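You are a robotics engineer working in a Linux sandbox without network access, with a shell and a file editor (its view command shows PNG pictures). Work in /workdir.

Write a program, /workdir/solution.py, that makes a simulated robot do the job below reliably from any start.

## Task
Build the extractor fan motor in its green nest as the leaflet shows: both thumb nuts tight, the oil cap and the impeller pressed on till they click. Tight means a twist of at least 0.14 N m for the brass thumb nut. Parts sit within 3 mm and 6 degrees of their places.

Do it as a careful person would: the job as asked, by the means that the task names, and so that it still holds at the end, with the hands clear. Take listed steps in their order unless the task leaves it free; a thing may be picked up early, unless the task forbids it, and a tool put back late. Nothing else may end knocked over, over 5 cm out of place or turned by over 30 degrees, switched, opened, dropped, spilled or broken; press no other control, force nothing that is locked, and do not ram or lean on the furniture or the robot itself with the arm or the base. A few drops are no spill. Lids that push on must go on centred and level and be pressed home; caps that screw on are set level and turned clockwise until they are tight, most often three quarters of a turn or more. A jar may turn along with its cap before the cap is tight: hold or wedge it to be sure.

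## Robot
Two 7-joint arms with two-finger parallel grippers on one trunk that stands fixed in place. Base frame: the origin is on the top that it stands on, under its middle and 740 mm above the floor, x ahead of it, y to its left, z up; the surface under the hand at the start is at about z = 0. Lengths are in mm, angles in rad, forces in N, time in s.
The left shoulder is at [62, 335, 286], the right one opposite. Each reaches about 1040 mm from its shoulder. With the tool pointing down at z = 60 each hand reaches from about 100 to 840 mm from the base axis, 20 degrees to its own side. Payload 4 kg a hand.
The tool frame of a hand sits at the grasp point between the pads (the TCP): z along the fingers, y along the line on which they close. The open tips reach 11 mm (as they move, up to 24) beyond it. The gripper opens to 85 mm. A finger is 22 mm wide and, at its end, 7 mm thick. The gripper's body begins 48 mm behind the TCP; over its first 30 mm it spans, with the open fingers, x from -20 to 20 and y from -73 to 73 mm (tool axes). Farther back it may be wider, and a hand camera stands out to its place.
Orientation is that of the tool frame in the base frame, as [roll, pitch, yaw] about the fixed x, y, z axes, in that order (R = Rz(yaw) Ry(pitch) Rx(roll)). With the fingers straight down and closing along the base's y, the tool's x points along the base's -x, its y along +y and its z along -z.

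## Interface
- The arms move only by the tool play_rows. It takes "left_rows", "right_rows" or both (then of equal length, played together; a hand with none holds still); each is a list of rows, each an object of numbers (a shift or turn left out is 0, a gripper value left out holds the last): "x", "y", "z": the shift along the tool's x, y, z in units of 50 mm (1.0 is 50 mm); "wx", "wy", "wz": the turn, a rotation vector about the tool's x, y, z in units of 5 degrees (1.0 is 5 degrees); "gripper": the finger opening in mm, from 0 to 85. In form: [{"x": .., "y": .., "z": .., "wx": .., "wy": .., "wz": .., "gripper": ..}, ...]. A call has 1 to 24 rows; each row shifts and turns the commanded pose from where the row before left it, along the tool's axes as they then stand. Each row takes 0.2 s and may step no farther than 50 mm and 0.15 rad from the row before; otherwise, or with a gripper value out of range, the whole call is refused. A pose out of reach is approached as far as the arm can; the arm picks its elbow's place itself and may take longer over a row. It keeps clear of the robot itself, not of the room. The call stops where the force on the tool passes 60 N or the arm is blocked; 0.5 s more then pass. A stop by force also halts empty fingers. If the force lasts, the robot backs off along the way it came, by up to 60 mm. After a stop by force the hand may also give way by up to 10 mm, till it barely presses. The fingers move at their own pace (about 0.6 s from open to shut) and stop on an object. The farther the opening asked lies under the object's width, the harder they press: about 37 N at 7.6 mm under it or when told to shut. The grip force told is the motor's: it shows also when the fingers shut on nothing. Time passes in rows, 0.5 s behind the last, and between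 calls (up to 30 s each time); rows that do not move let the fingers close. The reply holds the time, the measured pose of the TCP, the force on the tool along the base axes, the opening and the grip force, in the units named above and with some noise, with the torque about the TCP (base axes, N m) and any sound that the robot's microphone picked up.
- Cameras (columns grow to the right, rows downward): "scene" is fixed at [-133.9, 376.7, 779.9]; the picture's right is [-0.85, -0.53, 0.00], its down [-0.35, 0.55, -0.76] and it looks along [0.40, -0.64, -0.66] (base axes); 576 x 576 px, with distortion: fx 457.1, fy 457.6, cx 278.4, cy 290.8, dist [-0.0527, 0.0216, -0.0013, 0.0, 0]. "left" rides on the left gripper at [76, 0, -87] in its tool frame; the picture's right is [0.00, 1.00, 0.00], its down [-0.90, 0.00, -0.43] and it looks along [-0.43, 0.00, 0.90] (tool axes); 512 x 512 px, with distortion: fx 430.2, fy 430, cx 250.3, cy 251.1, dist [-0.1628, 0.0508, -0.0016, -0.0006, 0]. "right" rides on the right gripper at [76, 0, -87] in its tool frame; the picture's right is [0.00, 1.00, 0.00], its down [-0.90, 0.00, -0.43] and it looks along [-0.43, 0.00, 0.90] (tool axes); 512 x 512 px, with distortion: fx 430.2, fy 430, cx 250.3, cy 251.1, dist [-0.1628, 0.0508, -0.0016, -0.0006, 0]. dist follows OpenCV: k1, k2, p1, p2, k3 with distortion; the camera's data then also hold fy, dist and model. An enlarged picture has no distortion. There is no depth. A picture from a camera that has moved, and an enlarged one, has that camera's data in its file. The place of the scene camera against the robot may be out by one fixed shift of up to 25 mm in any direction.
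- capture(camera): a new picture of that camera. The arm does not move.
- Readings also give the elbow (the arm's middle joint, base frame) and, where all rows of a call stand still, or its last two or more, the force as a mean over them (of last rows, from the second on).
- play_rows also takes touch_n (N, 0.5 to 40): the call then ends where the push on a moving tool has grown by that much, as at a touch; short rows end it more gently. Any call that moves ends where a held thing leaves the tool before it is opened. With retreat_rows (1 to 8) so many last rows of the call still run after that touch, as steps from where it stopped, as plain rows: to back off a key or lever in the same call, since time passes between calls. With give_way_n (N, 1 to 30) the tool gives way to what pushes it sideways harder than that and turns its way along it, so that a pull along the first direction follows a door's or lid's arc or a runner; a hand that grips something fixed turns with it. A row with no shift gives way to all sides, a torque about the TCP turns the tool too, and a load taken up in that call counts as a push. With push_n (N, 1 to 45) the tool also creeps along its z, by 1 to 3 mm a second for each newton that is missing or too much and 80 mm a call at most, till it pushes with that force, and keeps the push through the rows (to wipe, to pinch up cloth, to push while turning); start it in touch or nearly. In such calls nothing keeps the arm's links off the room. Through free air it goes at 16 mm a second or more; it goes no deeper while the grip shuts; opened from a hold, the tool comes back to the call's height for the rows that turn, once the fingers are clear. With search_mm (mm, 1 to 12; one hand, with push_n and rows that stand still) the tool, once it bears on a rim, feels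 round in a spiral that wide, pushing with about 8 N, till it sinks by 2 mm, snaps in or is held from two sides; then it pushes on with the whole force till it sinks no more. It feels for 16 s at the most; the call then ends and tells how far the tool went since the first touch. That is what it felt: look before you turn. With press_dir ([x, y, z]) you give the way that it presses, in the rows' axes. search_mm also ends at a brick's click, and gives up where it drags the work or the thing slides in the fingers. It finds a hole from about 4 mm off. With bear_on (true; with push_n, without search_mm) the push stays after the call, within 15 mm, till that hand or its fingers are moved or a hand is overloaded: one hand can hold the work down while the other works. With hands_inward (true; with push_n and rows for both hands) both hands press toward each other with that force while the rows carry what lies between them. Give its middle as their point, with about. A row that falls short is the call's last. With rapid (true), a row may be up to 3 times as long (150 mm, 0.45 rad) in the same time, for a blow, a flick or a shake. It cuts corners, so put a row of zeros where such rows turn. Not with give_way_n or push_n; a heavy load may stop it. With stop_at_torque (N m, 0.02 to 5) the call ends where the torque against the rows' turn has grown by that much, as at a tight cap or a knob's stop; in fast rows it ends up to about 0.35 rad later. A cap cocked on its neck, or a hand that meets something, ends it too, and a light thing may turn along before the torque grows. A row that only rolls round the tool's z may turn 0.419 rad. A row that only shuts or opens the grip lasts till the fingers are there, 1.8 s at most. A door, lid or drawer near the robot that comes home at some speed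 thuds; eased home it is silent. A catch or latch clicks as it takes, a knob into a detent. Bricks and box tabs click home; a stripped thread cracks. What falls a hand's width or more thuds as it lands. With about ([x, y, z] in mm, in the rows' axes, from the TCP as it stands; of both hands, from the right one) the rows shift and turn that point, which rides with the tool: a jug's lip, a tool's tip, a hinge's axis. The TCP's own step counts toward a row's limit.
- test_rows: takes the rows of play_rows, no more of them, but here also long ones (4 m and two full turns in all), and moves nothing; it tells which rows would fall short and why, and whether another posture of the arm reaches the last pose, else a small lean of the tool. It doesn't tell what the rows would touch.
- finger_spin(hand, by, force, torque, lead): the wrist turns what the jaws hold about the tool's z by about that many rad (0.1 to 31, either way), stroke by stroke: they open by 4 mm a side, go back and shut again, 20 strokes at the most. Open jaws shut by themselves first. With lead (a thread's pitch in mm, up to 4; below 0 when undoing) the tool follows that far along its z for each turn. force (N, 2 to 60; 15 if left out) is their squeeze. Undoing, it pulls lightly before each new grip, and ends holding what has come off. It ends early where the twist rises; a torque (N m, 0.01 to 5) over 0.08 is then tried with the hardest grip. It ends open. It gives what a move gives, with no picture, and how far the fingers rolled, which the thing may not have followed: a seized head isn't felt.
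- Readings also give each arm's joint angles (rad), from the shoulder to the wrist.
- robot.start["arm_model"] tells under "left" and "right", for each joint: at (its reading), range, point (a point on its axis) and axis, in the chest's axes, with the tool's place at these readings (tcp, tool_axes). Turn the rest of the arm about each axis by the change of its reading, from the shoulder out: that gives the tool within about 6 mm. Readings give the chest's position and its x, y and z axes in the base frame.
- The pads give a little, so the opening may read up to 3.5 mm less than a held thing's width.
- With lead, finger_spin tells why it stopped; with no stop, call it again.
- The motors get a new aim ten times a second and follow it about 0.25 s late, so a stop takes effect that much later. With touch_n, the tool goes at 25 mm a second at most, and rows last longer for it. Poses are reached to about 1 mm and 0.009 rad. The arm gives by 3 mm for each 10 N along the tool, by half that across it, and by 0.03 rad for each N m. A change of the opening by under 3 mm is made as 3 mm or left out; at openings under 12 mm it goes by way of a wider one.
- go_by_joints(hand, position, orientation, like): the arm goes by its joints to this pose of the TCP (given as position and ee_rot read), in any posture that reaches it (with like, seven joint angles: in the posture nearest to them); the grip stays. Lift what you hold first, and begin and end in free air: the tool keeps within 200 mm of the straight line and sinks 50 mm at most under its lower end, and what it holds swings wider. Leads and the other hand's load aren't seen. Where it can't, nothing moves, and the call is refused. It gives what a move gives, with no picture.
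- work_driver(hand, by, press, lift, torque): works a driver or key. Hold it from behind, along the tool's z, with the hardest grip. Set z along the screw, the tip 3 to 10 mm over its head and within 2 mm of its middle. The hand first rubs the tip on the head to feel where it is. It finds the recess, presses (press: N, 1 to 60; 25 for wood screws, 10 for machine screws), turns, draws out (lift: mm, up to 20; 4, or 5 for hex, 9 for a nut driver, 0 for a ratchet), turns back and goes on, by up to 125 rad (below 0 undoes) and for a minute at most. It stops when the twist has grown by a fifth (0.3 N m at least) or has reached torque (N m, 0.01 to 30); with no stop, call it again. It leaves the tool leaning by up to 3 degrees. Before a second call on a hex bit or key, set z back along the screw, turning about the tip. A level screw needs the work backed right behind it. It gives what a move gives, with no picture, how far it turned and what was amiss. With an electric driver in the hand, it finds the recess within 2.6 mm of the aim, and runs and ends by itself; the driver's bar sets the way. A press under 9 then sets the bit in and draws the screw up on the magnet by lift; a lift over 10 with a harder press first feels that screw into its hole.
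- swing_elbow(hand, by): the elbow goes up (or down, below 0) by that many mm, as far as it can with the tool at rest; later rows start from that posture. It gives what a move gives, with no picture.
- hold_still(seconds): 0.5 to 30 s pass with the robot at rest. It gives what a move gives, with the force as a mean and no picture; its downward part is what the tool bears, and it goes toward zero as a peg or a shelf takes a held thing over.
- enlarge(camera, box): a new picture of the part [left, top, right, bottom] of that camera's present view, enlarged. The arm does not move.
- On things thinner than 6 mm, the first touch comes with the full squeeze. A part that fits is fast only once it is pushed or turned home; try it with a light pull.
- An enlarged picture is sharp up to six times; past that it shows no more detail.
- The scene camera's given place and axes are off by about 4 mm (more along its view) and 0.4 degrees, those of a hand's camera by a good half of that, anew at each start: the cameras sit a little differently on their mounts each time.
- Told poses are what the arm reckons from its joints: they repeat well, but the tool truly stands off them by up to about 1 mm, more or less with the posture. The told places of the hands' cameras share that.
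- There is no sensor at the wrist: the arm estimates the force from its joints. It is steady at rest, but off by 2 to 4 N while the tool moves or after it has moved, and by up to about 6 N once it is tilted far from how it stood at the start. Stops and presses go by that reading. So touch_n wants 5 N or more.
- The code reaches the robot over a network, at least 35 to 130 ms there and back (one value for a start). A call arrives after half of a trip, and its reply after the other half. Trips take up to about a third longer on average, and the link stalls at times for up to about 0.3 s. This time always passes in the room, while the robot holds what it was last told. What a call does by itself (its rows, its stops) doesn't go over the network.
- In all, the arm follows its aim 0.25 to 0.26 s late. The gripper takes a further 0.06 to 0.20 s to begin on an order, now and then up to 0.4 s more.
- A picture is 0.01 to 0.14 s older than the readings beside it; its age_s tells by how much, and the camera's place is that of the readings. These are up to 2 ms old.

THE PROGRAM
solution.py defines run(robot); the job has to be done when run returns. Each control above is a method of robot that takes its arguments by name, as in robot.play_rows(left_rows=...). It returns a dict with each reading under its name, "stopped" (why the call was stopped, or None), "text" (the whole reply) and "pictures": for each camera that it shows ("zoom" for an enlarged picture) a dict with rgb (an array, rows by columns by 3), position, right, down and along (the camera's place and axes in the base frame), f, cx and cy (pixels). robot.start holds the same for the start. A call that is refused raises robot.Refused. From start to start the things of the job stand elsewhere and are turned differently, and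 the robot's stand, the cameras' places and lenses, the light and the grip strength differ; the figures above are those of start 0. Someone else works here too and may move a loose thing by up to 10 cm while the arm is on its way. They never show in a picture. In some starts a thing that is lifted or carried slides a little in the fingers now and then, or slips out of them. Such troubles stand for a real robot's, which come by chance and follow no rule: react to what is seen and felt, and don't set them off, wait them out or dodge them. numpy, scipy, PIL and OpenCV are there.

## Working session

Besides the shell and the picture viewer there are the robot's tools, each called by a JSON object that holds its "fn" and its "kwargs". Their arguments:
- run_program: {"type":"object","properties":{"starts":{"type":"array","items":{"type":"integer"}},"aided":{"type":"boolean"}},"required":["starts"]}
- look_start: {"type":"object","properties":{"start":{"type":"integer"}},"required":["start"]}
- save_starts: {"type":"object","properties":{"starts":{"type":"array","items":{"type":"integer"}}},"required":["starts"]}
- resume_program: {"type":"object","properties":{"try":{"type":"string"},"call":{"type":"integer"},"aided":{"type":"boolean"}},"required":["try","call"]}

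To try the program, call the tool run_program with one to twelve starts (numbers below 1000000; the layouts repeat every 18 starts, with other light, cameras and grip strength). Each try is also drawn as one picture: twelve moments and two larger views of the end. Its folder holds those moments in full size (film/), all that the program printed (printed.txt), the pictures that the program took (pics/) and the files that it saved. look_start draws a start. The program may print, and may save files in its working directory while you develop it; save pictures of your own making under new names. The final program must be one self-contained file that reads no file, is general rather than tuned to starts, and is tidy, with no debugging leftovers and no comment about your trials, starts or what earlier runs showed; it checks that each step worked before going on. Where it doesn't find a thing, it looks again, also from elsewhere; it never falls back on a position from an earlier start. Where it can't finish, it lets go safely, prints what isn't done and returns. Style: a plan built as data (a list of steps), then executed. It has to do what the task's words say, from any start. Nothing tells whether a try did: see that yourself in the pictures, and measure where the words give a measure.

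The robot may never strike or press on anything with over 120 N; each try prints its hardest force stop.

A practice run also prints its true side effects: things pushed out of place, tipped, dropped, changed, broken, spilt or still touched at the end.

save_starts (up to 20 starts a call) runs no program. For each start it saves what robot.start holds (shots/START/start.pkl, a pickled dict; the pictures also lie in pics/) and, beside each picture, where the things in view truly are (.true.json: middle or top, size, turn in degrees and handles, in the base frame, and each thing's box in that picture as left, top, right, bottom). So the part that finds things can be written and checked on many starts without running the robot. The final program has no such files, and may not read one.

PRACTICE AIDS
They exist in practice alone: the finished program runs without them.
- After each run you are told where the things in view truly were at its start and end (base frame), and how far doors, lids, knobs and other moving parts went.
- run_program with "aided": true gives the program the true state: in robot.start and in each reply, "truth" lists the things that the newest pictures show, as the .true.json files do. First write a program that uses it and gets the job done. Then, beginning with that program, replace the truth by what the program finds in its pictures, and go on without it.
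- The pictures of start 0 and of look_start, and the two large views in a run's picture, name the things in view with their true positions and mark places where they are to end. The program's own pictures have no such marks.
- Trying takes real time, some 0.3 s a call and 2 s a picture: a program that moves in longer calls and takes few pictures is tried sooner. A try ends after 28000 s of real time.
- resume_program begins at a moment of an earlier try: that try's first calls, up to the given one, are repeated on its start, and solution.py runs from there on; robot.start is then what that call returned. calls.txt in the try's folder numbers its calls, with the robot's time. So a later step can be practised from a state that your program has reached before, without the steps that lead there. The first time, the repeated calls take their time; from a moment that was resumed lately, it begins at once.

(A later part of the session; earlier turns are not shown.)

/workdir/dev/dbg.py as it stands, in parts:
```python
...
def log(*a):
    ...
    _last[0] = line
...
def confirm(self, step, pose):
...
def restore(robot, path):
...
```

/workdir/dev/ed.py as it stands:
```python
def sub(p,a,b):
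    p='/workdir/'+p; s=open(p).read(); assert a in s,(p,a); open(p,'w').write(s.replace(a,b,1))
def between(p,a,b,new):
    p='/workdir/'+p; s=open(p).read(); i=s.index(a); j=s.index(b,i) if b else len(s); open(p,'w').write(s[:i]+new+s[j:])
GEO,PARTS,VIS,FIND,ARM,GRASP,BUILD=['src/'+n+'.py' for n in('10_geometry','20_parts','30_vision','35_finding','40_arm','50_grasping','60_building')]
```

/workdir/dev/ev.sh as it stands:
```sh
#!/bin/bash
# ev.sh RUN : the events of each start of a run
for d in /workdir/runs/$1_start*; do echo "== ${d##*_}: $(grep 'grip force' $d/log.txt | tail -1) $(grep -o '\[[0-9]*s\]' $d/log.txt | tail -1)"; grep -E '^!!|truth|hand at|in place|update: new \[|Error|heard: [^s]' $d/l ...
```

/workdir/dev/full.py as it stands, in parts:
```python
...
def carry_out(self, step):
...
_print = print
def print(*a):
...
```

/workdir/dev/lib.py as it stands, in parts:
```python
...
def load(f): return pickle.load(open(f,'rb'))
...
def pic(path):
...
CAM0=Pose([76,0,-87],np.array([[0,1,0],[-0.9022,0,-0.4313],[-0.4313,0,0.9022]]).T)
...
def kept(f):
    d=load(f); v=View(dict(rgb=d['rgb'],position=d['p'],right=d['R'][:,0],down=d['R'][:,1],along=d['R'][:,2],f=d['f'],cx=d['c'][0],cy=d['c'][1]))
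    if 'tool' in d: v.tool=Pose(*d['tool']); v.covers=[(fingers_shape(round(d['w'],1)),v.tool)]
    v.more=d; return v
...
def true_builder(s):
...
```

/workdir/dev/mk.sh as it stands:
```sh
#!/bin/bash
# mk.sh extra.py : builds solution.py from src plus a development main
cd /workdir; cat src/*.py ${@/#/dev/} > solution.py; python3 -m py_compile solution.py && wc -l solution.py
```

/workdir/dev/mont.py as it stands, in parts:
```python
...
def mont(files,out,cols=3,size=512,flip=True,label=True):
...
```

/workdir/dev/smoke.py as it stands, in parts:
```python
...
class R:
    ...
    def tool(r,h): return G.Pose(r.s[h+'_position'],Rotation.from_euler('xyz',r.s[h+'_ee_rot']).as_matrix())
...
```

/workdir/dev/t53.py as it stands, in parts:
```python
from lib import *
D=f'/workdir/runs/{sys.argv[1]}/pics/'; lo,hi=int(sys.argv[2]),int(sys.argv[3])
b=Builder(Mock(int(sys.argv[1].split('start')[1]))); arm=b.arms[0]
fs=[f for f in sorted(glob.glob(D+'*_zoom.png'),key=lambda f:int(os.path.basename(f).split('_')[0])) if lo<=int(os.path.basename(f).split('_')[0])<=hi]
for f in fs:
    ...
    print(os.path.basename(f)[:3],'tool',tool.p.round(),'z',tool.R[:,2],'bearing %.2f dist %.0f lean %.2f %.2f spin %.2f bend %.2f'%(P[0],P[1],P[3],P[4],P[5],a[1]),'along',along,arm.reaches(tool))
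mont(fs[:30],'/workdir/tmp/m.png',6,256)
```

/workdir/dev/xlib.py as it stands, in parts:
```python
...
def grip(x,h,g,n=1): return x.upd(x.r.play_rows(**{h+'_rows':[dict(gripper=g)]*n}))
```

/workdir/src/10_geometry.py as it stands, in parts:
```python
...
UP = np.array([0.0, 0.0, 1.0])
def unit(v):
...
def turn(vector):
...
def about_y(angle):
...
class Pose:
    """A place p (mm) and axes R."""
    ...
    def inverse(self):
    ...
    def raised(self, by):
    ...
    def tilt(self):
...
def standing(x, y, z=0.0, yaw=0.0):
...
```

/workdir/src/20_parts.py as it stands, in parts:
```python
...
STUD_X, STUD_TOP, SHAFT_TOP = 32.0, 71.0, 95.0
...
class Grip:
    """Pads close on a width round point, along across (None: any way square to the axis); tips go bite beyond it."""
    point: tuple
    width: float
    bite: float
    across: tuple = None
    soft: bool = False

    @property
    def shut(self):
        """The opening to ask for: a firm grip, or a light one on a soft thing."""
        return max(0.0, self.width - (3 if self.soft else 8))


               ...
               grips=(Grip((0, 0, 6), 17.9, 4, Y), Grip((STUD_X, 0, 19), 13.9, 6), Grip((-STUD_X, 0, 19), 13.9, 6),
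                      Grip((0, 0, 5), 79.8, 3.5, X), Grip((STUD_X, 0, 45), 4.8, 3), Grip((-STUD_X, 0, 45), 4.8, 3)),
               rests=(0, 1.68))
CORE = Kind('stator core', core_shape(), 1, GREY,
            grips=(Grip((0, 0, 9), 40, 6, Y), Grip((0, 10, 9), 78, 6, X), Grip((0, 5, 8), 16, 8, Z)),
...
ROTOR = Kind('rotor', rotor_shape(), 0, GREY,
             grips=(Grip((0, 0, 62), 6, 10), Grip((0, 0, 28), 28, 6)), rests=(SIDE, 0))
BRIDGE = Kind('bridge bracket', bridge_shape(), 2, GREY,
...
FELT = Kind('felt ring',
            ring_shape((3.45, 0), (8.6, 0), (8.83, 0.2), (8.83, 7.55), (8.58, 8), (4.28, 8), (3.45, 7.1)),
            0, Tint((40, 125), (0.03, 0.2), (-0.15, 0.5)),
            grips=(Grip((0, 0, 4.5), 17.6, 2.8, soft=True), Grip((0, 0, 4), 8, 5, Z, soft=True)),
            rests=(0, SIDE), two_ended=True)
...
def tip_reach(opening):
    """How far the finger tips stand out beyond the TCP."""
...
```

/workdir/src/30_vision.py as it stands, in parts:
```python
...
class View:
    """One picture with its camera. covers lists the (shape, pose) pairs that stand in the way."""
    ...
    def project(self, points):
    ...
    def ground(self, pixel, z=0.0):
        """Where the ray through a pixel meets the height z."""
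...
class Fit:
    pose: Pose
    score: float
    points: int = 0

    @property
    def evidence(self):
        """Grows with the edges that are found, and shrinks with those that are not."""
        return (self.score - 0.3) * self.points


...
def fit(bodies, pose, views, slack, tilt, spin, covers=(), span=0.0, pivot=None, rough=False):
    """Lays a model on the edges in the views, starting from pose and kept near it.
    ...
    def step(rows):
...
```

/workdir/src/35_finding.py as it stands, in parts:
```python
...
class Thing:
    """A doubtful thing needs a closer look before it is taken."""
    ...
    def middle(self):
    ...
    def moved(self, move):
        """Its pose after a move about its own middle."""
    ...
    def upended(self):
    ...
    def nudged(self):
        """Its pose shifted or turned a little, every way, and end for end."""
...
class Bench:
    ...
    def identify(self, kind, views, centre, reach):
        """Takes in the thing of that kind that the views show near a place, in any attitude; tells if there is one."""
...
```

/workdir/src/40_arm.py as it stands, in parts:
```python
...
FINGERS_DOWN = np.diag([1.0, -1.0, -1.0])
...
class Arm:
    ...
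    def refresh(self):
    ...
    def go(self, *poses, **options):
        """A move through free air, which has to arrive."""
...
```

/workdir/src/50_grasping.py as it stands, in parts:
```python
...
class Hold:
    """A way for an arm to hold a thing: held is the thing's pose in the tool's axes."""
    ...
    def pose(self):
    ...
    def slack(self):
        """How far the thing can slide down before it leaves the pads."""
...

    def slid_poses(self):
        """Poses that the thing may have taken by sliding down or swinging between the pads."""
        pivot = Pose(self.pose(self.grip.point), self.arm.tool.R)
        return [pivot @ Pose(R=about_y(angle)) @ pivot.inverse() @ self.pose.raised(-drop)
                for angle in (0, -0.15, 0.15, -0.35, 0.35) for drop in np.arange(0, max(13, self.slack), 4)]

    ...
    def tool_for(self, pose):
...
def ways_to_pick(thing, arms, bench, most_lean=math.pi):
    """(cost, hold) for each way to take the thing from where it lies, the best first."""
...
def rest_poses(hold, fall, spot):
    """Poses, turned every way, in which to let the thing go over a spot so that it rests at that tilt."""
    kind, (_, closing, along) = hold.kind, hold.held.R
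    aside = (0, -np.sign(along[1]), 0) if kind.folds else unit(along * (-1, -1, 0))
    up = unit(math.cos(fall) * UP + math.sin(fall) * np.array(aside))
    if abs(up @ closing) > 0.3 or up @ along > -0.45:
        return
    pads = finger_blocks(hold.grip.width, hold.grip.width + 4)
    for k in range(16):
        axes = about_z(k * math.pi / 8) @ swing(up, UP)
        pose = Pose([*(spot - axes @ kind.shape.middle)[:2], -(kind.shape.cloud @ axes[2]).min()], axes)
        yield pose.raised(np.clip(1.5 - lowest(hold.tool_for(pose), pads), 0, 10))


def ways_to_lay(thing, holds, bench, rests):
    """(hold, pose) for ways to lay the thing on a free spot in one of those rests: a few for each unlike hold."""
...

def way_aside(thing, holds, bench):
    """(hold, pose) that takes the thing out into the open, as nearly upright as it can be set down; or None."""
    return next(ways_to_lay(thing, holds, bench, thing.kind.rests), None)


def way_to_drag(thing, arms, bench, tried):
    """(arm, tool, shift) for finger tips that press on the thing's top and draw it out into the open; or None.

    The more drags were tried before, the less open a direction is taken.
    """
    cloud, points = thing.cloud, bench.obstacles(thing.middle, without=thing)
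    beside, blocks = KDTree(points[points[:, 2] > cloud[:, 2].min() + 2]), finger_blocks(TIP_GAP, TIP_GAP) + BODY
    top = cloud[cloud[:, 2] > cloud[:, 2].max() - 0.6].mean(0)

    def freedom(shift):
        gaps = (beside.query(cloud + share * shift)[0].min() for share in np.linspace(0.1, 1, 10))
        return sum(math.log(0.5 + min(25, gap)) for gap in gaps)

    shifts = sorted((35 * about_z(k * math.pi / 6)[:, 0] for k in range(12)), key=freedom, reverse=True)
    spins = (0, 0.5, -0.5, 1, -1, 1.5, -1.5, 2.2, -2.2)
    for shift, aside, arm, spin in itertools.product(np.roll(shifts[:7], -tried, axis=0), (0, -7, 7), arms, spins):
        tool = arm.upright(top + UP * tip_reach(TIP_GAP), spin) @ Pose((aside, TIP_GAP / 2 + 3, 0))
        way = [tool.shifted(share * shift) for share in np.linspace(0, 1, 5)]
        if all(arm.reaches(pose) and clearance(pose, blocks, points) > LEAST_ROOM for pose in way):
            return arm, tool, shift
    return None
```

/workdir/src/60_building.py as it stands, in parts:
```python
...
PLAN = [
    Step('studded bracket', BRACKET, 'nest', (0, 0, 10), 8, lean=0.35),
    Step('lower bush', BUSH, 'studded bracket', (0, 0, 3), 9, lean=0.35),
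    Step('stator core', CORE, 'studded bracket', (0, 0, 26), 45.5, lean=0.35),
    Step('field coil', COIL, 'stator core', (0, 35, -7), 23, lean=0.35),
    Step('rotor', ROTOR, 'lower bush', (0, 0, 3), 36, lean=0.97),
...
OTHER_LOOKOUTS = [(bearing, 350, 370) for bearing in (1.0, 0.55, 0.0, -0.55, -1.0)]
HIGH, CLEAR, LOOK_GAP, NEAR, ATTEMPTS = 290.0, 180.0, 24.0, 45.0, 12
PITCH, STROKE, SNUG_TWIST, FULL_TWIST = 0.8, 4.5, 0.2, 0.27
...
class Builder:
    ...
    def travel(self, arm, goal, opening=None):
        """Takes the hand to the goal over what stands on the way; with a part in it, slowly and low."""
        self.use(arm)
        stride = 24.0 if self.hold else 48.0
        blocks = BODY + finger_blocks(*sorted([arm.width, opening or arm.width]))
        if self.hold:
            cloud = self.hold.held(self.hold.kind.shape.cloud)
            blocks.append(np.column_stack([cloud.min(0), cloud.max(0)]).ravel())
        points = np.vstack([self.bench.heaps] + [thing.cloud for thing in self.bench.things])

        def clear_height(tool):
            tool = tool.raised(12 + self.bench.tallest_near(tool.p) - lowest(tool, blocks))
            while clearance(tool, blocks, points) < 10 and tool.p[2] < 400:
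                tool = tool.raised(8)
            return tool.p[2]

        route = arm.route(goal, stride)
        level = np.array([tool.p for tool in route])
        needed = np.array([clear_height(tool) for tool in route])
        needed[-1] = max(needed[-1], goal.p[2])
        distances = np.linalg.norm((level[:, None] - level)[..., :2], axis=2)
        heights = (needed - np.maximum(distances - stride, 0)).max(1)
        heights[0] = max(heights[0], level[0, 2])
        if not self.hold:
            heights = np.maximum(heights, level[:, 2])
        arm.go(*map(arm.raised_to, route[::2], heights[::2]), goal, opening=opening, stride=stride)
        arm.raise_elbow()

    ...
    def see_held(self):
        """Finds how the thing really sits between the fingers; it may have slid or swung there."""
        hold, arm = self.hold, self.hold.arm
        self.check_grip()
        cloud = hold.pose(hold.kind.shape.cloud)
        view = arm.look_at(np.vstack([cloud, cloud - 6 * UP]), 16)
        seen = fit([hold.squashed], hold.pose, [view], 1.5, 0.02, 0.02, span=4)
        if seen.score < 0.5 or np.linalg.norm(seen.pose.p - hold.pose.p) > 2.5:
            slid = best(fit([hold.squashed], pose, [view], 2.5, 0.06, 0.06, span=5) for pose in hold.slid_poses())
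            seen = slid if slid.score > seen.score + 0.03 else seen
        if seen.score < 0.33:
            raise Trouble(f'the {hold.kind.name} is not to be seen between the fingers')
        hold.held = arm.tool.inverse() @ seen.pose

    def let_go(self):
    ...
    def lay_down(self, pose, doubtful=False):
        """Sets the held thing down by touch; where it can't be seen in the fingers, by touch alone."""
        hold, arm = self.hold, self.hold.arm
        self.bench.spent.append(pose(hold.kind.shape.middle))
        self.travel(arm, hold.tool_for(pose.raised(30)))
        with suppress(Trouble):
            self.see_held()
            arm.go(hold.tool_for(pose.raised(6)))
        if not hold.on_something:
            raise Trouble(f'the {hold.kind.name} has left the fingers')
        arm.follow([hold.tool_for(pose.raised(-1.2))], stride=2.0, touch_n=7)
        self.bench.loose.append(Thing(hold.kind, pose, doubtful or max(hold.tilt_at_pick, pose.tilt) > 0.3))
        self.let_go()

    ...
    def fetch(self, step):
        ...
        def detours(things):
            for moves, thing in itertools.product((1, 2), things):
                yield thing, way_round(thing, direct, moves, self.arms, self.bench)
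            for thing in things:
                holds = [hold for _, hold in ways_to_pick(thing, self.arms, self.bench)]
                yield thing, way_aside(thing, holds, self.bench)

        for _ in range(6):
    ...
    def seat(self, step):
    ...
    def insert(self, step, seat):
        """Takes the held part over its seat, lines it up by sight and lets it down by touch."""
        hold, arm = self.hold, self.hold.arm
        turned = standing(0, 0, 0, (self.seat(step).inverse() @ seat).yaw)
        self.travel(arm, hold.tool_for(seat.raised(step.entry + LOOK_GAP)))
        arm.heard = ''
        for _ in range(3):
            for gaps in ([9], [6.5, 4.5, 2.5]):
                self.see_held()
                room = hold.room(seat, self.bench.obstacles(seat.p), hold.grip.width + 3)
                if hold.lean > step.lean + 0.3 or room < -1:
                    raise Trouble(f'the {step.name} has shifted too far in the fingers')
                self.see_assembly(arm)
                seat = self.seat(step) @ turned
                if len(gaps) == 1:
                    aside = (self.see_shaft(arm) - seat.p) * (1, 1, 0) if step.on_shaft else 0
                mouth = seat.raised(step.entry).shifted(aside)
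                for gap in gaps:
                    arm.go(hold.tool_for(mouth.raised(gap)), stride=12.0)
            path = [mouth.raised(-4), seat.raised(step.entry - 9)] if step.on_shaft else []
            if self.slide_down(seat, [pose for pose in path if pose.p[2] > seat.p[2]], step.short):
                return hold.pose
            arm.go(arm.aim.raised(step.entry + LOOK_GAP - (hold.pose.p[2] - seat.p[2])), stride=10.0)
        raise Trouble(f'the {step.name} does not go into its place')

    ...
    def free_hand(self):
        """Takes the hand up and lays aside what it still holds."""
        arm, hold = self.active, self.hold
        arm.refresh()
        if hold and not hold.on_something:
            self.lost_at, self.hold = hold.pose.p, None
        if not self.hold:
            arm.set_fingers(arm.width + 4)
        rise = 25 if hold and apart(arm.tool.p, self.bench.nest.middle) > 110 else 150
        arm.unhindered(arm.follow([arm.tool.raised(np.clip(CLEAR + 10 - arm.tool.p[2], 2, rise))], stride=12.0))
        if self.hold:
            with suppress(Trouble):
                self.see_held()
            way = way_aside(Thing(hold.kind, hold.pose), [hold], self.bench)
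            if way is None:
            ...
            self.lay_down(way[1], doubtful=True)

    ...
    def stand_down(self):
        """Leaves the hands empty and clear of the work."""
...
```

View /workdir/tmp/m.png

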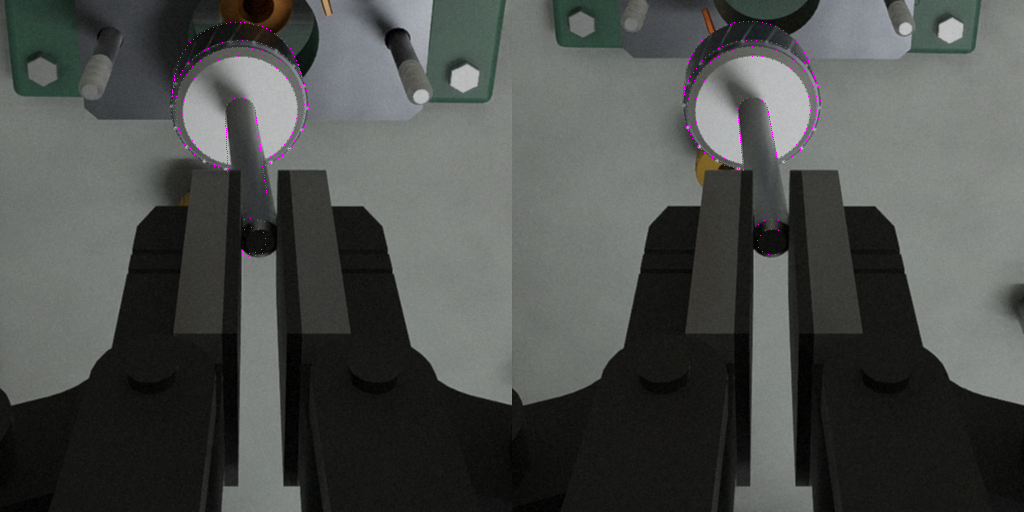

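```bash
cd /workdir/dev && cat > x.py <<'E'
from ed import *
between(GRASP,"    @property\n    def slack(self):","    def slid_poses","")
sub(GRASP,"np.arange(0, max(13, self.slack), 4)]","np.arange(0, self.grip.slack + 1, 4)]")
sub(PARTS,'''    """Pads close on a width round point, along across (None: any way square to the axis); tips go bite beyond it."""
''','''    """Pads close on a width round point, along across (None: any way square to the axis); tips go bite beyond it.

    The part can slide down by slack before it leaves the pads.
    """
''')
sub(PARTS,"""    soft: bool = False
""","""    soft: bool = False
    slack: float = 12.0
""")
sub(PARTS,"""                      Grip((0, 0, 5), 79.8, 3.5, X), Grip((STUD_X, 0, 45), 4.8, 3), Grip((-STUD_X, 0, 45), 4.8, 3)),
""","""                      Grip((0, 0, 5), 79.8, 3.5, X),
                      Grip((STUD_X, 0, 45), 4.8, 3, slack=28), Grip((-STUD_X, 0, 45), 4.8, 3, slack=28)),
""")
sub(PARTS,"grips=(Grip((0, 0, 62), 6, 10), Grip(","grips=(Grip((0, 0, 62), 6, 10, slack=42), Grip(")
sub(GRASP,'''    """Poses, turned every way, in which to let the thing go over a spot so that it rests at that tilt."""
''','''    """Poses, turned every way, in which to let the thing go over a spot so that it rests at that tilt.

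    With no tilt given, it is let go as it hangs from the upright hand.
    """
''')
sub(GRASP,"    up = unit(math.cos(fall) * UP","    up = -along if fall is None else unit(math.cos(fall) * UP")
between(GRASP,"def way_aside(","def way_to_drag(",'''def way_aside(thing, arms, bench):
    """(hold, pose) that just takes the thing out into the open; or None."""
    holds = [hold for _, hold in ways_to_pick(thing, arms, bench)]
    return next(ways_to_lay(thing, holds, bench, thing.kind.rests), None)


''')
sub(BUILD,"""                holds = [hold for _, hold in ways_to_pick(thing, self.arms, self.bench)]
                yield thing, way_aside(thing, holds, self.bench)
""","""                yield thing, way_aside(thing, self.arms, self.bench)
""")
sub(BUILD,"way = way_aside(Thing(hold.kind, hold.pose), [hold], self.bench)","way = next(ways_to_lay(Thing(hold.kind, hold.pose), [hold], self.bench, (*hold.kind.rests, None)), None)")
sub(BUILD,"290.0, 180.0, 24.0, 45.0, 12","290.0, 180.0, 12.0, 45.0, 12")
sub(BUILD,"""            cloud = self.hold.held(self.hold.kind.shape.cloud)
            blocks""","""            cloud = self.hold.kind.shape.cloud
            cloud = self.hold.held(np.vstack([cloud, cloud - UP * (self.hold.grip.slack - Grip.slack)]))
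            blocks""")
sub(BUILD,"hold.tool_for(pose.raised(30))","hold.tool_for(pose.raised(hold.grip.slack + 18))")
sub(BUILD,"""        self.travel(arm, hold.tool_for(seat.raised(step.entry + LOOK_GAP)))
""","""        hover = step.entry + hold.grip.slack + LOOK_GAP
        self.travel(arm, hold.tool_for(seat.raised(hover)))
""")
sub(BUILD,"arm.aim.raised(step.entry + LOOK_GAP - (hold.pose.p[2] - seat.p[2]))","arm.aim.raised(hover - (hold.pose.p[2] - seat.p[2]))")
sub(BUILD,"""            seen = slid if slid.score > seen.score + 0.03 else seen
""","""            slid = fit([hold.squashed], slid.pose, [view], 2.5, 0.06, 0.06)
            seen = slid if slid.score > seen.score + 0.03 else seen
""")
E
python3 x.py; cd ..; awk 'length>120' src/*.py; sed -n '/^def fit/,$p' src/30_vision.py; grep -n LOOK_GAP src/*.py
```

```text
def fit(bodies, pose, views, slack, tilt, spin, covers=(), span=0.0, pivot=None, rough=False):
    """Lays a model on the edges in the views, starting from pose and kept near it.

    bodies is a shape, or (shape, pose) pairs that move as one. slack (mm along the base axes),
    tilt and spin (rad) tell how far off the start may be; span (mm) first searches that far sideways,
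    and a rough start is first drawn to edges farther off.
    The score is the share of the model's edges that the pictures show.
    """
    bodies = [(bodies, Pose())] if isinstance(bodies, Shape) else bodies
    pivot = bodies[0][0].middle if pivot is None else np.array(pivot, float)
    stiffness = np.diag(1 / np.array([*np.broadcast_to(slack, 3), tilt, tilt, spin], float) ** 2)
    start = pose

    def edges():
        found = [(v, *v.visible([(s, pose @ p) for s, p in bodies], covers)) for v in views]
        local = pose.inverse()
        return [(v, local(points), directions @ pose.R) for v, points, directions in found if len(points) > 15]

    def step(rows):
        moved = np.append(pose(pivot) - start(pivot), turn_of(pose.R @ start.R.T))
        matrix, pull = stiffness.copy(), -stiffness @ moved
        for view, points, normals, offsets, weights in rows:
            local = (points - view.camera.p) @ view.camera.R
            across = np.column_stack([normals, -(normals * local[:, :2]).sum(1) / local[:, 2]])
            across = across @ view.camera.R.T * view.f / local[:, 2:]
            jacobian = np.hstack([across, np.cross(points - pose(pivot), across)])
            matrix += jacobian.T @ (jacobian * weights[:, None])
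            pull += jacobian.T @ (weights * offsets)
        change = np.linalg.solve(matrix, pull)
        R = turn(change[3:]) @ pose.R
        return Pose(pose(pivot) + change[:3] - R @ pivot, R)

    seen = edges()
    if not seen:
        return Fit(pose, 0.0)
    if span:
        marks = [(view, points.mean(0), view.lock(pose(points), directions @ pose.R.T, span))
                 for view, points, directions in seen]
        for _ in range(3):
            pose = step([(view, np.tile(pose(mark), (2, 1)), np.eye(2),
                          shift + view.project(start(mark)) - view.project(pose(mark)), np.ones(2))
                         for view, mark, shift in marks])
    for reaches in [(12, 12, 9, 9, 6, 6)] * rough + [(4, 4, 3, 3, 2), (2, 1.5, 1.5, 1, 1, 1)]:
        seen = edges()
        for reach in reaches:
            rows = []
            for view, points, directions in seen:
                wide = max(1.0, reach * min(1.0, 0.25 / view.pixel_size(pose(pivot))))
                offsets, sure, normals = view.nearest_edges(pose(points), directions @ pose.R.T, wide)
                weights = sure / (sure + 0.3) * min(1, 250 / len(points)) / (0.5 + wide ** 2)
                rows.append((view, pose(points), normals, offsets, weights))
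            pose = step(rows)
    sure = [view.nearest_edges(pose(points), directions @ pose.R.T, 1.3)[1] for view, points, directions in seen]
    return Fit(pose, float(np.concatenate(sure).mean()), sum(map(len, sure))) if sure else Fit(pose, 0.0)
src/60_building.py:43:HIGH, CLEAR, LOOK_GAP, NEAR, ATTEMPTS = 290.0, 180.0, 12.0, 45.0, 12
src/60_building.py:382:        hover = step.entry + hold.grip.slack + LOOK_GAP
```

```bash
cd /workdir/dev && sed -i 's/^mont(fs\[:30\]/mont(fs[:48]/' t53.py && cat > t61.py <<'E'
from lib import *
# t61 RUN lo hi : montage of the zoom pictures taken low over the table
D=f'/workdir/runs/{sys.argv[1]}/pics/'; lo,hi=int(sys.argv[2]),int(sys.argv[3]); out=[]
for f in sorted(glob.glob(D+'*_zoom.png'),key=lambda f:int(os.path.basename(f).split('_')[0])):
    n=int(os.path.basename(f).split('_')[0])
    if lo<=n<=hi:
        j=json.load(open(f.replace('.png','.json'))); R=np.column_stack([j['right'],j['down'],j['along']]); tool=Pose(j['position'],R)@CAM0.inverse()
        if tool.p[2]<200: out.append(f); print(n,tool.p.round().astype(int),round(math.degrees(math.acos(-tool.R[2,2]))),end='; ')
mont(out[:40],'/workdir/tmp/m.png',8,200)
E
ls ../runs/049_start1036/pics | sort -n | tail -1; python3 t61.py 049_start1036 480 800
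```

```text
774_zoom.png
486 [ 239 -602   68] 36; 494 [ 344 -677   54] 55; 513 [ 332 -691   68] 35; 542 [ 400 -694   69] 35; 549 [ 281 -678   53] 55; 569 [ 313 -673   51] 55; 576 [ 196 -639   58] 35; 592 [ 191 -659   68] 35; 600 [ 358 -692   55] 56; 617 [ 370 -682   68] 35; 625 [ 446 -639   54] 55; 641 [ 452 -630   79] 10; 647 [ 423 -403   60] 10; 664 [ 441 -436   68] 35; 671 [ 470 -576   54] 56; 691 [ 481 -561   75] 1; Traceback (most recent call last):
  File "/workdir/dev/t61.py", line 8, in <module>
    if tool.p[2]<200: out.append(f); print(n,tool.p.round().astype(int),round(math.degrees(math.acos(-tool.R[2,2]))),end='; ')
                                                                                           ~~~~~~~~~^^^^^^^^^^^^^^
ValueError: math domain error
```

View /workdir/tmp/m.png

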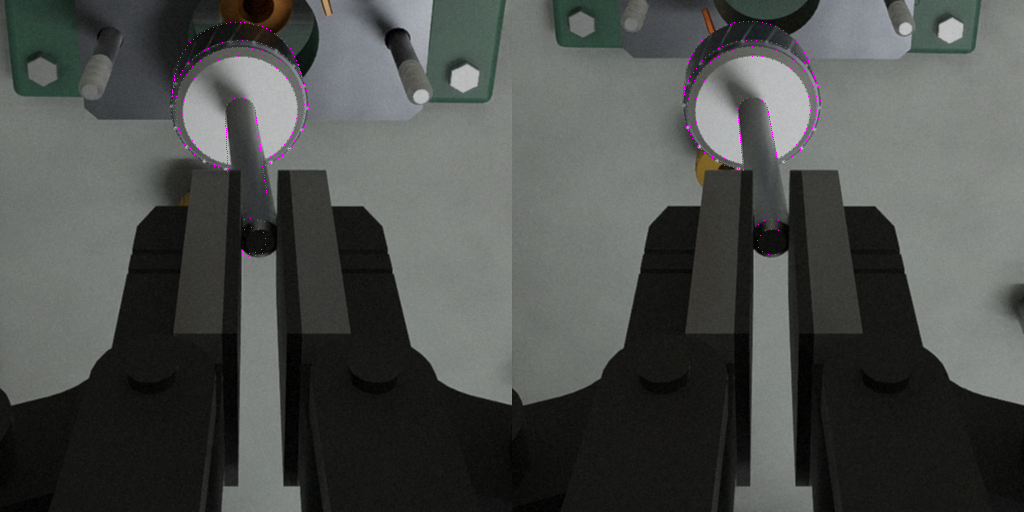

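```bash
cd /workdir/dev && sed -i 's/math.acos(-tool.R\[2,2\])/math.acos(min(1,-tool.R[2,2]))/' t61.py; python3 t61.py 049_start1036 415 705
```

```text
416 [ 101 -622   57] 10; 422 [ 101 -619   75] 0; 433 [ 326 -555  174] 0; 434 [ 326 -555  174] 0; 435 [ 326 -555  174] 0; 457 [ 230 -592   62] 45; 486 [ 239 -602   68] 36; 494 [ 344 -677   54] 55; 513 [ 332 -691   68] 35; 542 [ 400 -694   69] 35; 549 [ 281 -678   53] 55; 569 [ 313 -673   51] 55; 576 [ 196 -639   58] 35; 592 [ 191 -659   68] 35; 600 [ 358 -692   55] 56; 617 [ 370 -682   68] 35; 625 [ 446 -639   54] 55; 641 [ 452 -630   79] 10; 647 [ 423 -403   60] 10; 664 [ 441 -436   68] 35; 671 [ 470 -576   54] 56; 691 [ 481 -561   75] 1; 697 [ 325 -555  161] 0; 698 [ 325 -555  161] 0; 699 [ 325 -555  161] 0; 700 [ 325 -555  161] 0; 702 [ 325 -555  144] 1; 703 [ 325 -555  144] 1; 704 [ 325 -555  144] 1; 
```

View /workdir/tmp/m.png

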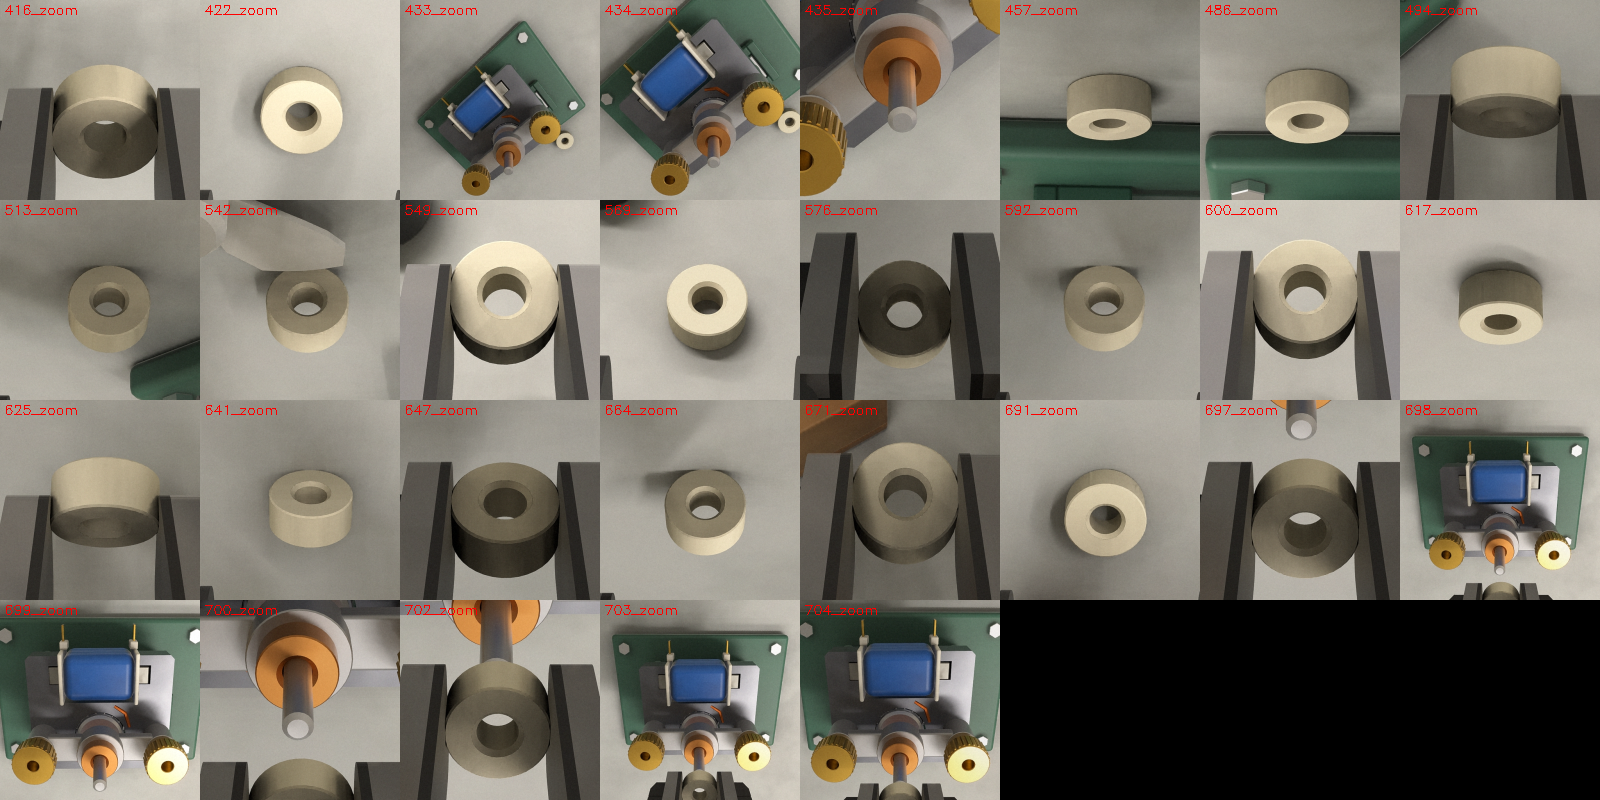

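```bash
cd /workdir/dev && cat > t62.py <<'E'
from lib import *
D=f'/workdir/runs/049_start1036/pics/'; L=[]
for f in sorted(glob.glob(D+'*_zoom.png'),key=lambda f:int(os.path.basename(f).split('_')[0])):
    n=int(os.path.basename(f).split('_')[0])
    if 436<=n<=692:
        v=View(pic(f)); tool=v.camera@CAM0.inverse(); L.append((n,v,tool))
b=true_builder(10); B=b.bench; B.loose=[]
i=0; ims=[]
while i<len(L):
    n,v,tool=L[i]
    if tool.p[2]<200: print('   low',n,tool.p.round(),tool.R[:,2]); i+=1; continue
    g=[x[1].ground(x[1].size/2) for x in L[i:i+3]]
    if all(x[2].p[2]>200 for x in L[i:i+3]) and np.ptp(g,axis=0).max()<40:
        V=[x[1] for x in L[i:i+3]]; c=np.mean(g,0); r=B.identify(FELT,V,c,45)
        if r: t=B.loose.pop(); print(n,'found',t.middle.round(),'axis',t.pose.R[:,2]); u=V[1].project(t.middle[None])[0].astype(int); ims.append(cv2.resize(cv2.copyMakeBorder(np.ascontiguousarray(V[1].rgb[...,::-1]),80,80,80,80,0)[u[1]:u[1]+160,u[0]:u[0]+160],(160,160)))
        else: print(n,'none',c.round())
        i+=3
    else: i+=1
cv2.imwrite('/workdir/tmp/m.png',np.hstack(ims))
E
python3 t62.py
```

```text
447 found [ 275. -587.    5.] axis [-0.01  0.02 -1.  ]
   low 457 [ 230. -592.   62.] [ 0.7   0.06 -0.71]
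477 found [ 274. -600.    5.] axis [ 0.    0.01 -1.  ]
   low 486 [ 239. -602.   68.] [ 0.59  0.03 -0.81]
   low 494 [ 344. -677.   54.] [ 0.58  0.58 -0.57]
503 found [ 359. -660.    9.] axis [0.68 0.73 0.03]
   low 513 [ 332. -691.   68.] [ 0.39  0.42 -0.82]
533 found [ 406. -657.    9.] axis [-0.15 -0.99 -0.01]
   low 542 [ 400. -694.   69.] [ 0.09  0.57 -0.82]
   low 549 [ 281. -678.   53.] [-0.82 -0.1  -0.57]
559 found [ 259. -681.    4.] axis [-0.01  0.01 -1.  ]
   low 569 [ 313. -673.   51.] [-0.81 -0.13 -0.57]
   low 576 [ 196. -639.   58.] [ 0.15  0.56 -0.82]
584 found [ 201. -619.    9.] axis [-0.25 -0.97 -0.02]
   low 592 [ 191. -659.   68.] [ 0.15  0.55 -0.82]
   low 600 [ 358. -692.   55.] [-0.76 -0.34 -0.56]
609 found [ 340. -702.    4.] axis [-0.  0. -1.]
   low 617 [ 370. -682.   68.] [-0.48 -0.32 -0.82]
   low 625 [ 446. -639.   54.] [ 0.5   0.65 -0.57]
633 found [ 459. -620.   10.] axis [0.62 0.78 0.01]
   low 641 [ 452. -630.   79.] [ 0.1   0.14 -0.99]
   low 647 [ 423. -403.   60.] [-0.09  0.15 -0.99]
656 found [ 422. -400.    9.] axis [ 0.48 -0.88 -0.  ]
   low 664 [ 441. -436.   68.] [-0.27  0.51 -0.82]
   low 671 [ 470. -576.   54.] [ 0.44  0.7  -0.57]
682 found [ 480. -560.    4.] axis [ 0.    0.01 -1.  ]
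   low 691 [ 481. -561.   75.] [-0.    0.01 -1.  ]
```

View /workdir/tmp/m.png

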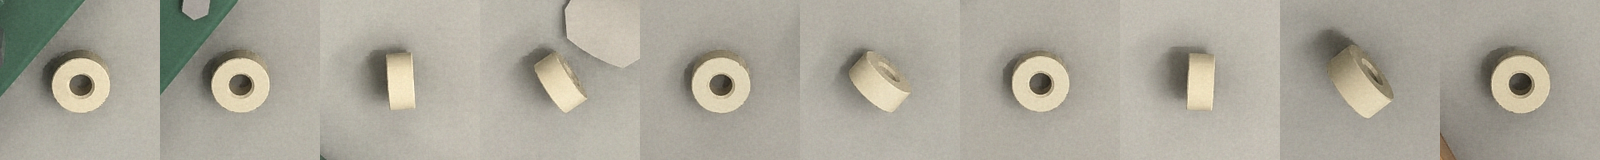

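```bash
cd /workdir/dev && cat > x.py <<'E'
from ed import *
between(FIND,"    @property\n    def upended(self):","    def views_of",'''    def nudged(self):
        """Its pose shifted or turned a little, every way, and end for end if its ends differ."""
        axes = [*np.eye(3), *-np.eye(3)]
        moves = [Pose(2.5 * axis) for axis in axes] + [Pose(R=turn(0.16 * axis)) for axis in axes]
        if not self.kind.two_ended:
            moves.append(Pose(R=about_y(math.pi)))
        pivot = Pose(self.middle, self.pose.R)
        return [pivot @ move @ pivot.inverse() @ self.pose for move in moves]

''')
between(FIND,"    def moved(self, move):","    def nudged","")
E
python3 x.py; cd ..; grep -n "upended\|\.moved" src/*.py; cd dev; python3 t62.py | grep found; ./mk.sh dbg.py full.py
```

```text
447 found [ 275. -587.    5.] axis [ 0.02 -0.02  1.  ]
477 found [ 274. -601.    5.] axis [-0. -0.  1.]
503 found [ 358. -660.    9.] axis [-0.68 -0.74 -0.02]
533 found [ 406. -657.    9.] axis [-0.15 -0.99 -0.01]
559 found [ 259. -681.    5.] axis [ 0.01 -0.01  1.  ]
584 found [ 201. -619.    9.] axis [-0.25 -0.97 -0.02]
609 found [ 340. -702.    5.] axis [0. 0. 1.]
633 found [ 459. -620.   10.] axis [0.62 0.78 0.01]
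656 found [ 422. -400.    9.] axis [ 0.48 -0.88 -0.  ]
682 found [ 480. -560.    5.] axis [ 0.   -0.01  1.  ]
2325 solution.py
```

{"fn": "run_program", "kwargs": {"starts": [1033,1036], "aided": true}}

```text
start 1033: the program ran to its end; ended at 770 s after 460 calls; force stops 0; side effects: none; picture: runs/050_start1033/film.png
truly, at the start (base frame, mm): studded bracket middle [247.0, -34.0, 36.0], turned -174.0 degrees; bronze bush middle [154.0, -278.0, 9.0], turned 55.0 degrees; stator core middle [342.0, -164.0, 8.0], turned 44.0 degrees; field coil middle [359.0, -73.0, 17.0], turned 4.0 degrees; small cage rotor middle [245.0, -121.0, 48.0], turned 62.0 degrees; shaft spacer middle [499.0, -303.0, 5.0], turned 114.0 degrees; bridge bracket middle [239.0, -442.0, 14.0], turned 102.0 degrees; bronze bush middle [193.0, -218.0, 9.0], turned -35.0 degrees; felt oil ring middle [462.0, -158.0, 4.0], turned -58.0 degrees; brass thumb nut middle [547.0, -315.0, 10.0], turned -12.0 degrees; brass thumb nut middle [302.0, -292.0, 10.0], turned -37.0 degrees; oil cap middle [112.0, -452.0, 10.0], turned 178.0 degrees; impeller middle [451.0, -473.0, 12.0], turned 6.0 degrees; domed wire guard middle [405.0, 77.0, 30.0], turned -90.0 degrees; rotor block middle [520.0, -255.0, 10.0], turned -90.0 degrees; chrome trim ring middle [565.0, 60.0, 5.0], turned -90.0 degrees
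truly, at the end (base frame, mm): studded bracket middle [375.0, -304.0, 46.0], turned -90.0 degrees; stator core middle [388.0, -304.0, 44.0], turned -89.0 degrees; field coil middle [416.0, -303.0, 46.0], turned -89.0 degrees; small cage rotor middle [375.0, -305.0, 64.0], turned 13.0 degrees; shaft spacer middle [376.0, -305.0, 60.0], turned 43.0 degrees; bridge bracket middle [375.0, -305.0, 65.0], turned 91.0 degrees; felt oil ring middle [375.0, -305.0, 91.0], turned -90.0 degrees; brass thumb nut middle [375.0, -336.0, 81.0], turned -70.0 degrees; brass thumb nut middle [375.0, -272.0, 81.0], turned 32.0 degrees; oil cap middle [375.0, -305.0, 89.0], turned -61.0 degrees; impeller middle [376.0, -303.0, 111.0], turned 54.0 degrees; push-on retainer middle [250.0, 235.0, 8.0], turned -90.0 degrees; push-on retainer middle [250.0, 188.0, 8.0], turned -90.0 degrees; steel clamp disc middle [250.0, 365.0, 6.0], turned -90.0 degrees; push-on retainer middle [250.0, 141.0, 8.0], turned -90.0 degrees; propeller hub middle [250.0, 445.0, 7.0], turned -90.0 degrees

start 1036: the program ran to its end; ended at 756 s after 471 calls; force stops 0; side effects: none; picture: runs/050_start1036/film.png
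truly, at the start (base frame, mm): studded bracket middle [206.0, -378.0, 36.0], turned -143.0 degrees; bronze bush middle [259.0, -567.0, 9.0], turned -14.0 degrees; stator core middle [438.0, -591.0, 8.0], turned 159.0 degrees; field coil middle [416.0, -360.0, 17.0], turned 121.0 degrees; small cage rotor middle [323.0, -365.0, 48.0], turned 5.0 degrees; shaft spacer middle [246.0, -618.0, 5.0], turned 117.0 degrees; bridge bracket middle [45.0, -639.0, 14.0], turned 118.0 degrees; bronze bush middle [210.0, -293.0, 9.0], turned -36.0 degrees; felt oil ring middle [97.0, -547.0, 4.0], turned -23.0 degrees; brass thumb nut middle [511.0, -716.0, 10.0], turned -89.0 degrees; brass thumb nut middle [210.0, -536.0, 10.0], turned 109.0 degrees; oil cap middle [222.0, -714.0, 10.0], turned 141.0 degrees; impeller middle [419.0, -710.0, 12.0], turned -105.0 degrees; small fan motor middle [511.0, -80.0, 60.0], turned -90.0 degrees; cabin fan leaflet middle [679.0, 55.0, 133.0], turned -90.0 degrees; motor shell middle [511.0, 35.0, 20.0], turned -90.0 degrees
truly, at the end (base frame, mm): studded bracket middle [325.0, -555.0, 46.0], turned -90.0 degrees; stator core middle [338.0, -555.0, 44.0], turned -90.0 degrees; field coil middle [366.0, -555.0, 46.0], turned -90.0 degrees; small cage rotor middle [325.0, -555.0, 64.0], turned 4.0 degrees; bridge bracket middle [325.0, -555.0, 65.0], turned 90.0 degrees; brass thumb nut middle [325.0, -523.0, 81.0], turned -107.0 degrees; brass thumb nut middle [325.0, -587.0, 81.0], turned 53.0 degrees; oil cap middle [325.0, -555.0, 89.0], turned 141.0 degrees; impeller middle [325.0, -557.0, 111.0], turned -89.0 degrees; dished wire guard middle [355.0, 283.0, 27.0], turned -90.0 degrees; propeller vane middle [524.0, 255.0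, 18.0], turned 0.0 degrees; vane rack middle [513.0, 255.0, 10.0], turned -90.0 degrees; steel clamp disc middle [200.0, 115.0, 6.0], turned -90.0 degrees; propeller vane middle [524.0, 180.0, 18.0], turned 0.0 degrees; rotor block middle [470.0, -505.0, 10.0], turned -90.0 degrees
```

```bash
cd /workdir; dev/ev.sh 050 150; grep -A12 '^insert rotor' runs/050_start1033/log.txt | sed -E 's/ +/ /g' | cut -c1-150
```

```text
== start1033:    grip force 34.5 [837s]
!! The motor is built.
== start1036:    grip force 28.9 [834s]
!! stator core: the right arm was stopped: stopped in row 5 (right hand): the held thing left the tool; the commanded pose is now the measured one
   hand at [ 442.  -579.7   50.7]
  update: new [('stator core', [438.0, -592.0, 9.0], 0)] gone [] missing []
   truth {('stator core', 437.0, -591.0, 8.0, 0)}
!! The motor is built.
insert rotor [196s]
 fit111 see_held rotor score 0.66 moved [-0.74 -0.39 -0.33] turned [ 0.14 0.33 -0. ] at [ 374.84 -304.95 106.45]
 fit112 see_assembly nest+4 score 0.69 moved [0.28 0.19 0.26] turned [ 0.01 -0.02 -0.02] at [ 375.65 -304.16 0.64]
 fit113 see_assembly studded bracket+3 score 0.66 moved [ 0.02 -0.1 0.01] turned [-0.03 -0.12 0.01] at [ 375.84 -304.92 10.79]
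 fit114 see_held rotor score 0.63 moved [0.09 0.27 0.01] turned [0.05 0. 0. ] at [ 375.42 -304.85 61.45]
 fit115 see_assembly nest+4 score 0.65 moved [-0.17 0.28 -0.22] turned [-0.07 -0. 0.02] at [ 375.48 -303.9 0.41]
 fit116 see_assembly studded bracket+3 score 0.62 moved [-0.04 0.01 0. ] turned [ 0.02 -0.06 -0.03] at [ 375.67 -304.63 10.57]
 hover [-0.35 -0.11 38.18]
 t=232.1 row 17 (right hand): the force on the tool changed by as much as was asked
 gap True [ 0.29 0.46 -0.12]
confirm rotor [211s]
 fit117 see_assembly nest+4 score 0.66 moved [-0.07 -0.16 0.23] turned [-0.02 0.01 0.02] at [ 375.41 -304.06 0.65]
 fit118 see_assembly studded bracket+3 score 0.65 moved [ 0.11 -0.08 0. ] turned [-0.01 -0.13 0.01] at [ 375.79 -304.87 10.81]
```

```bash
cd /workdir && grep checkpoint runs/050_start1033/log.txt | sed -n 5p; N=$(grep 'checkpoint.* rotor' runs/050_start1033/log.txt | head -1 | awk '{print $3}'); cat > dev/e16.py <<E

# ---- resume with the slid rotor in the hand
MODE = 'insert'
def run(robot):
    b = restore(robot, '/workdir/runs/050_start1033/state$N.pkl'); step = PLAN[4]; arm = b.active = b.arms[0]
    for a in b.arms: a.refresh()
    b.bench.loose = [t for t in b.bench.loose if t.kind is not ROTOR]
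    b.hold = Hold(arm, ROTOR, ROTOR.grips[0], Pose((0, 0, tip_reach(6) - 10 + 62), FINGERS_DOWN))
    try:
        if MODE == 'insert':
            arm.go(arm.tool.raised(30))
            pose = b.insert(step, standing(*b.seat(step).p, b.hold.pose.yaw)); b.let_go(); b.confirm(step, pose)
        else:
            b.free_hand(); b.carry_out(step)
        b.stand_down()
    except Exception:
        import traceback; log(traceback.format_exc()); _print('CRASH')
E
dev/mk.sh dbg.py full.py e16.py
```

```text
#### checkpoint 148 rotor
2342 solution.py
```

{"fn": "resume_program", "kwargs": {"try": "049_start1033", "call": 155, "aided": true}}

```text
start 1033: the program ran to its end; ended at 240 s after 24 calls; force stops 0; side effects: none; picture: runs/051_start1033/film.png
truly, at the start (base frame, mm): studded bracket middle [247.0, -34.0, 36.0], turned -174.0 degrees; bronze bush middle [154.0, -278.0, 9.0], turned 55.0 degrees; stator core middle [342.0, -164.0, 8.0], turned 44.0 degrees; field coil middle [359.0, -73.0, 17.0], turned 4.0 degrees; small cage rotor middle [245.0, -121.0, 48.0], turned 62.0 degrees; shaft spacer middle [499.0, -303.0, 5.0], turned 114.0 degrees; bridge bracket middle [239.0, -442.0, 14.0], turned 102.0 degrees; bronze bush middle [193.0, -218.0, 9.0], turned -35.0 degrees; felt oil ring middle [462.0, -158.0, 4.0], turned -58.0 degrees; brass thumb nut middle [547.0, -315.0, 10.0], turned -12.0 degrees; brass thumb nut middle [302.0, -292.0, 10.0], turned -37.0 degrees; oil cap middle [112.0, -452.0, 10.0], turned 178.0 degrees; impeller middle [451.0, -473.0, 12.0], turned 6.0 degrees; domed wire guard middle [405.0, 77.0, 30.0], turned -90.0 degrees; rotor block middle [520.0, -255.0, 10.0], turned -90.0 degrees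; chrome trim ring middle [565.0, 60.0, 5.0], turned -90.0 degrees
truly, at the end (base frame, mm): studded bracket middle [376.0, -305.0, 46.0], turned -90.0 degrees; bronze bush middle [154.0, -278.0, 9.0], turned 55.0 degrees; stator core middle [388.0, -304.0, 44.0], turned -89.0 degrees; field coil middle [417.0, -304.0, 46.0], turned -89.0 degrees; small cage rotor middle [375.0, -305.0, 64.0], turned 15.0 degrees; shaft spacer middle [499.0, -303.0, 5.0], turned 114.0 degrees; bridge bracket middle [239.0, -442.0, 14.0], turned 102.0 degrees; felt oil ring middle [462.0, -158.0, 4.0], turned -58.0 degrees; brass thumb nut middle [547.0, -315.0, 10.0], turned -12.0 degrees; brass thumb nut middle [302.0, -292.0, 10.0], turned -37.0 degrees; oil cap middle [112.0, -452.0, 10.0], turned 178.0 degrees; impeller middle [451.0, -473.0, 12.0], turned 6.0 degrees; push-on retainer middle [250.0, 235.0, 8.0], turned -90.0 degrees; push-on retainer middle [250.0, 188.0, 8.0], turned -90.0 degrees; steel clamp disc middle [250.0, 365.0, 6.0], turned -90.0 degrees; push-on retainer middle [250.0, 141.0, 8.0], turned -90.0 degrees
```

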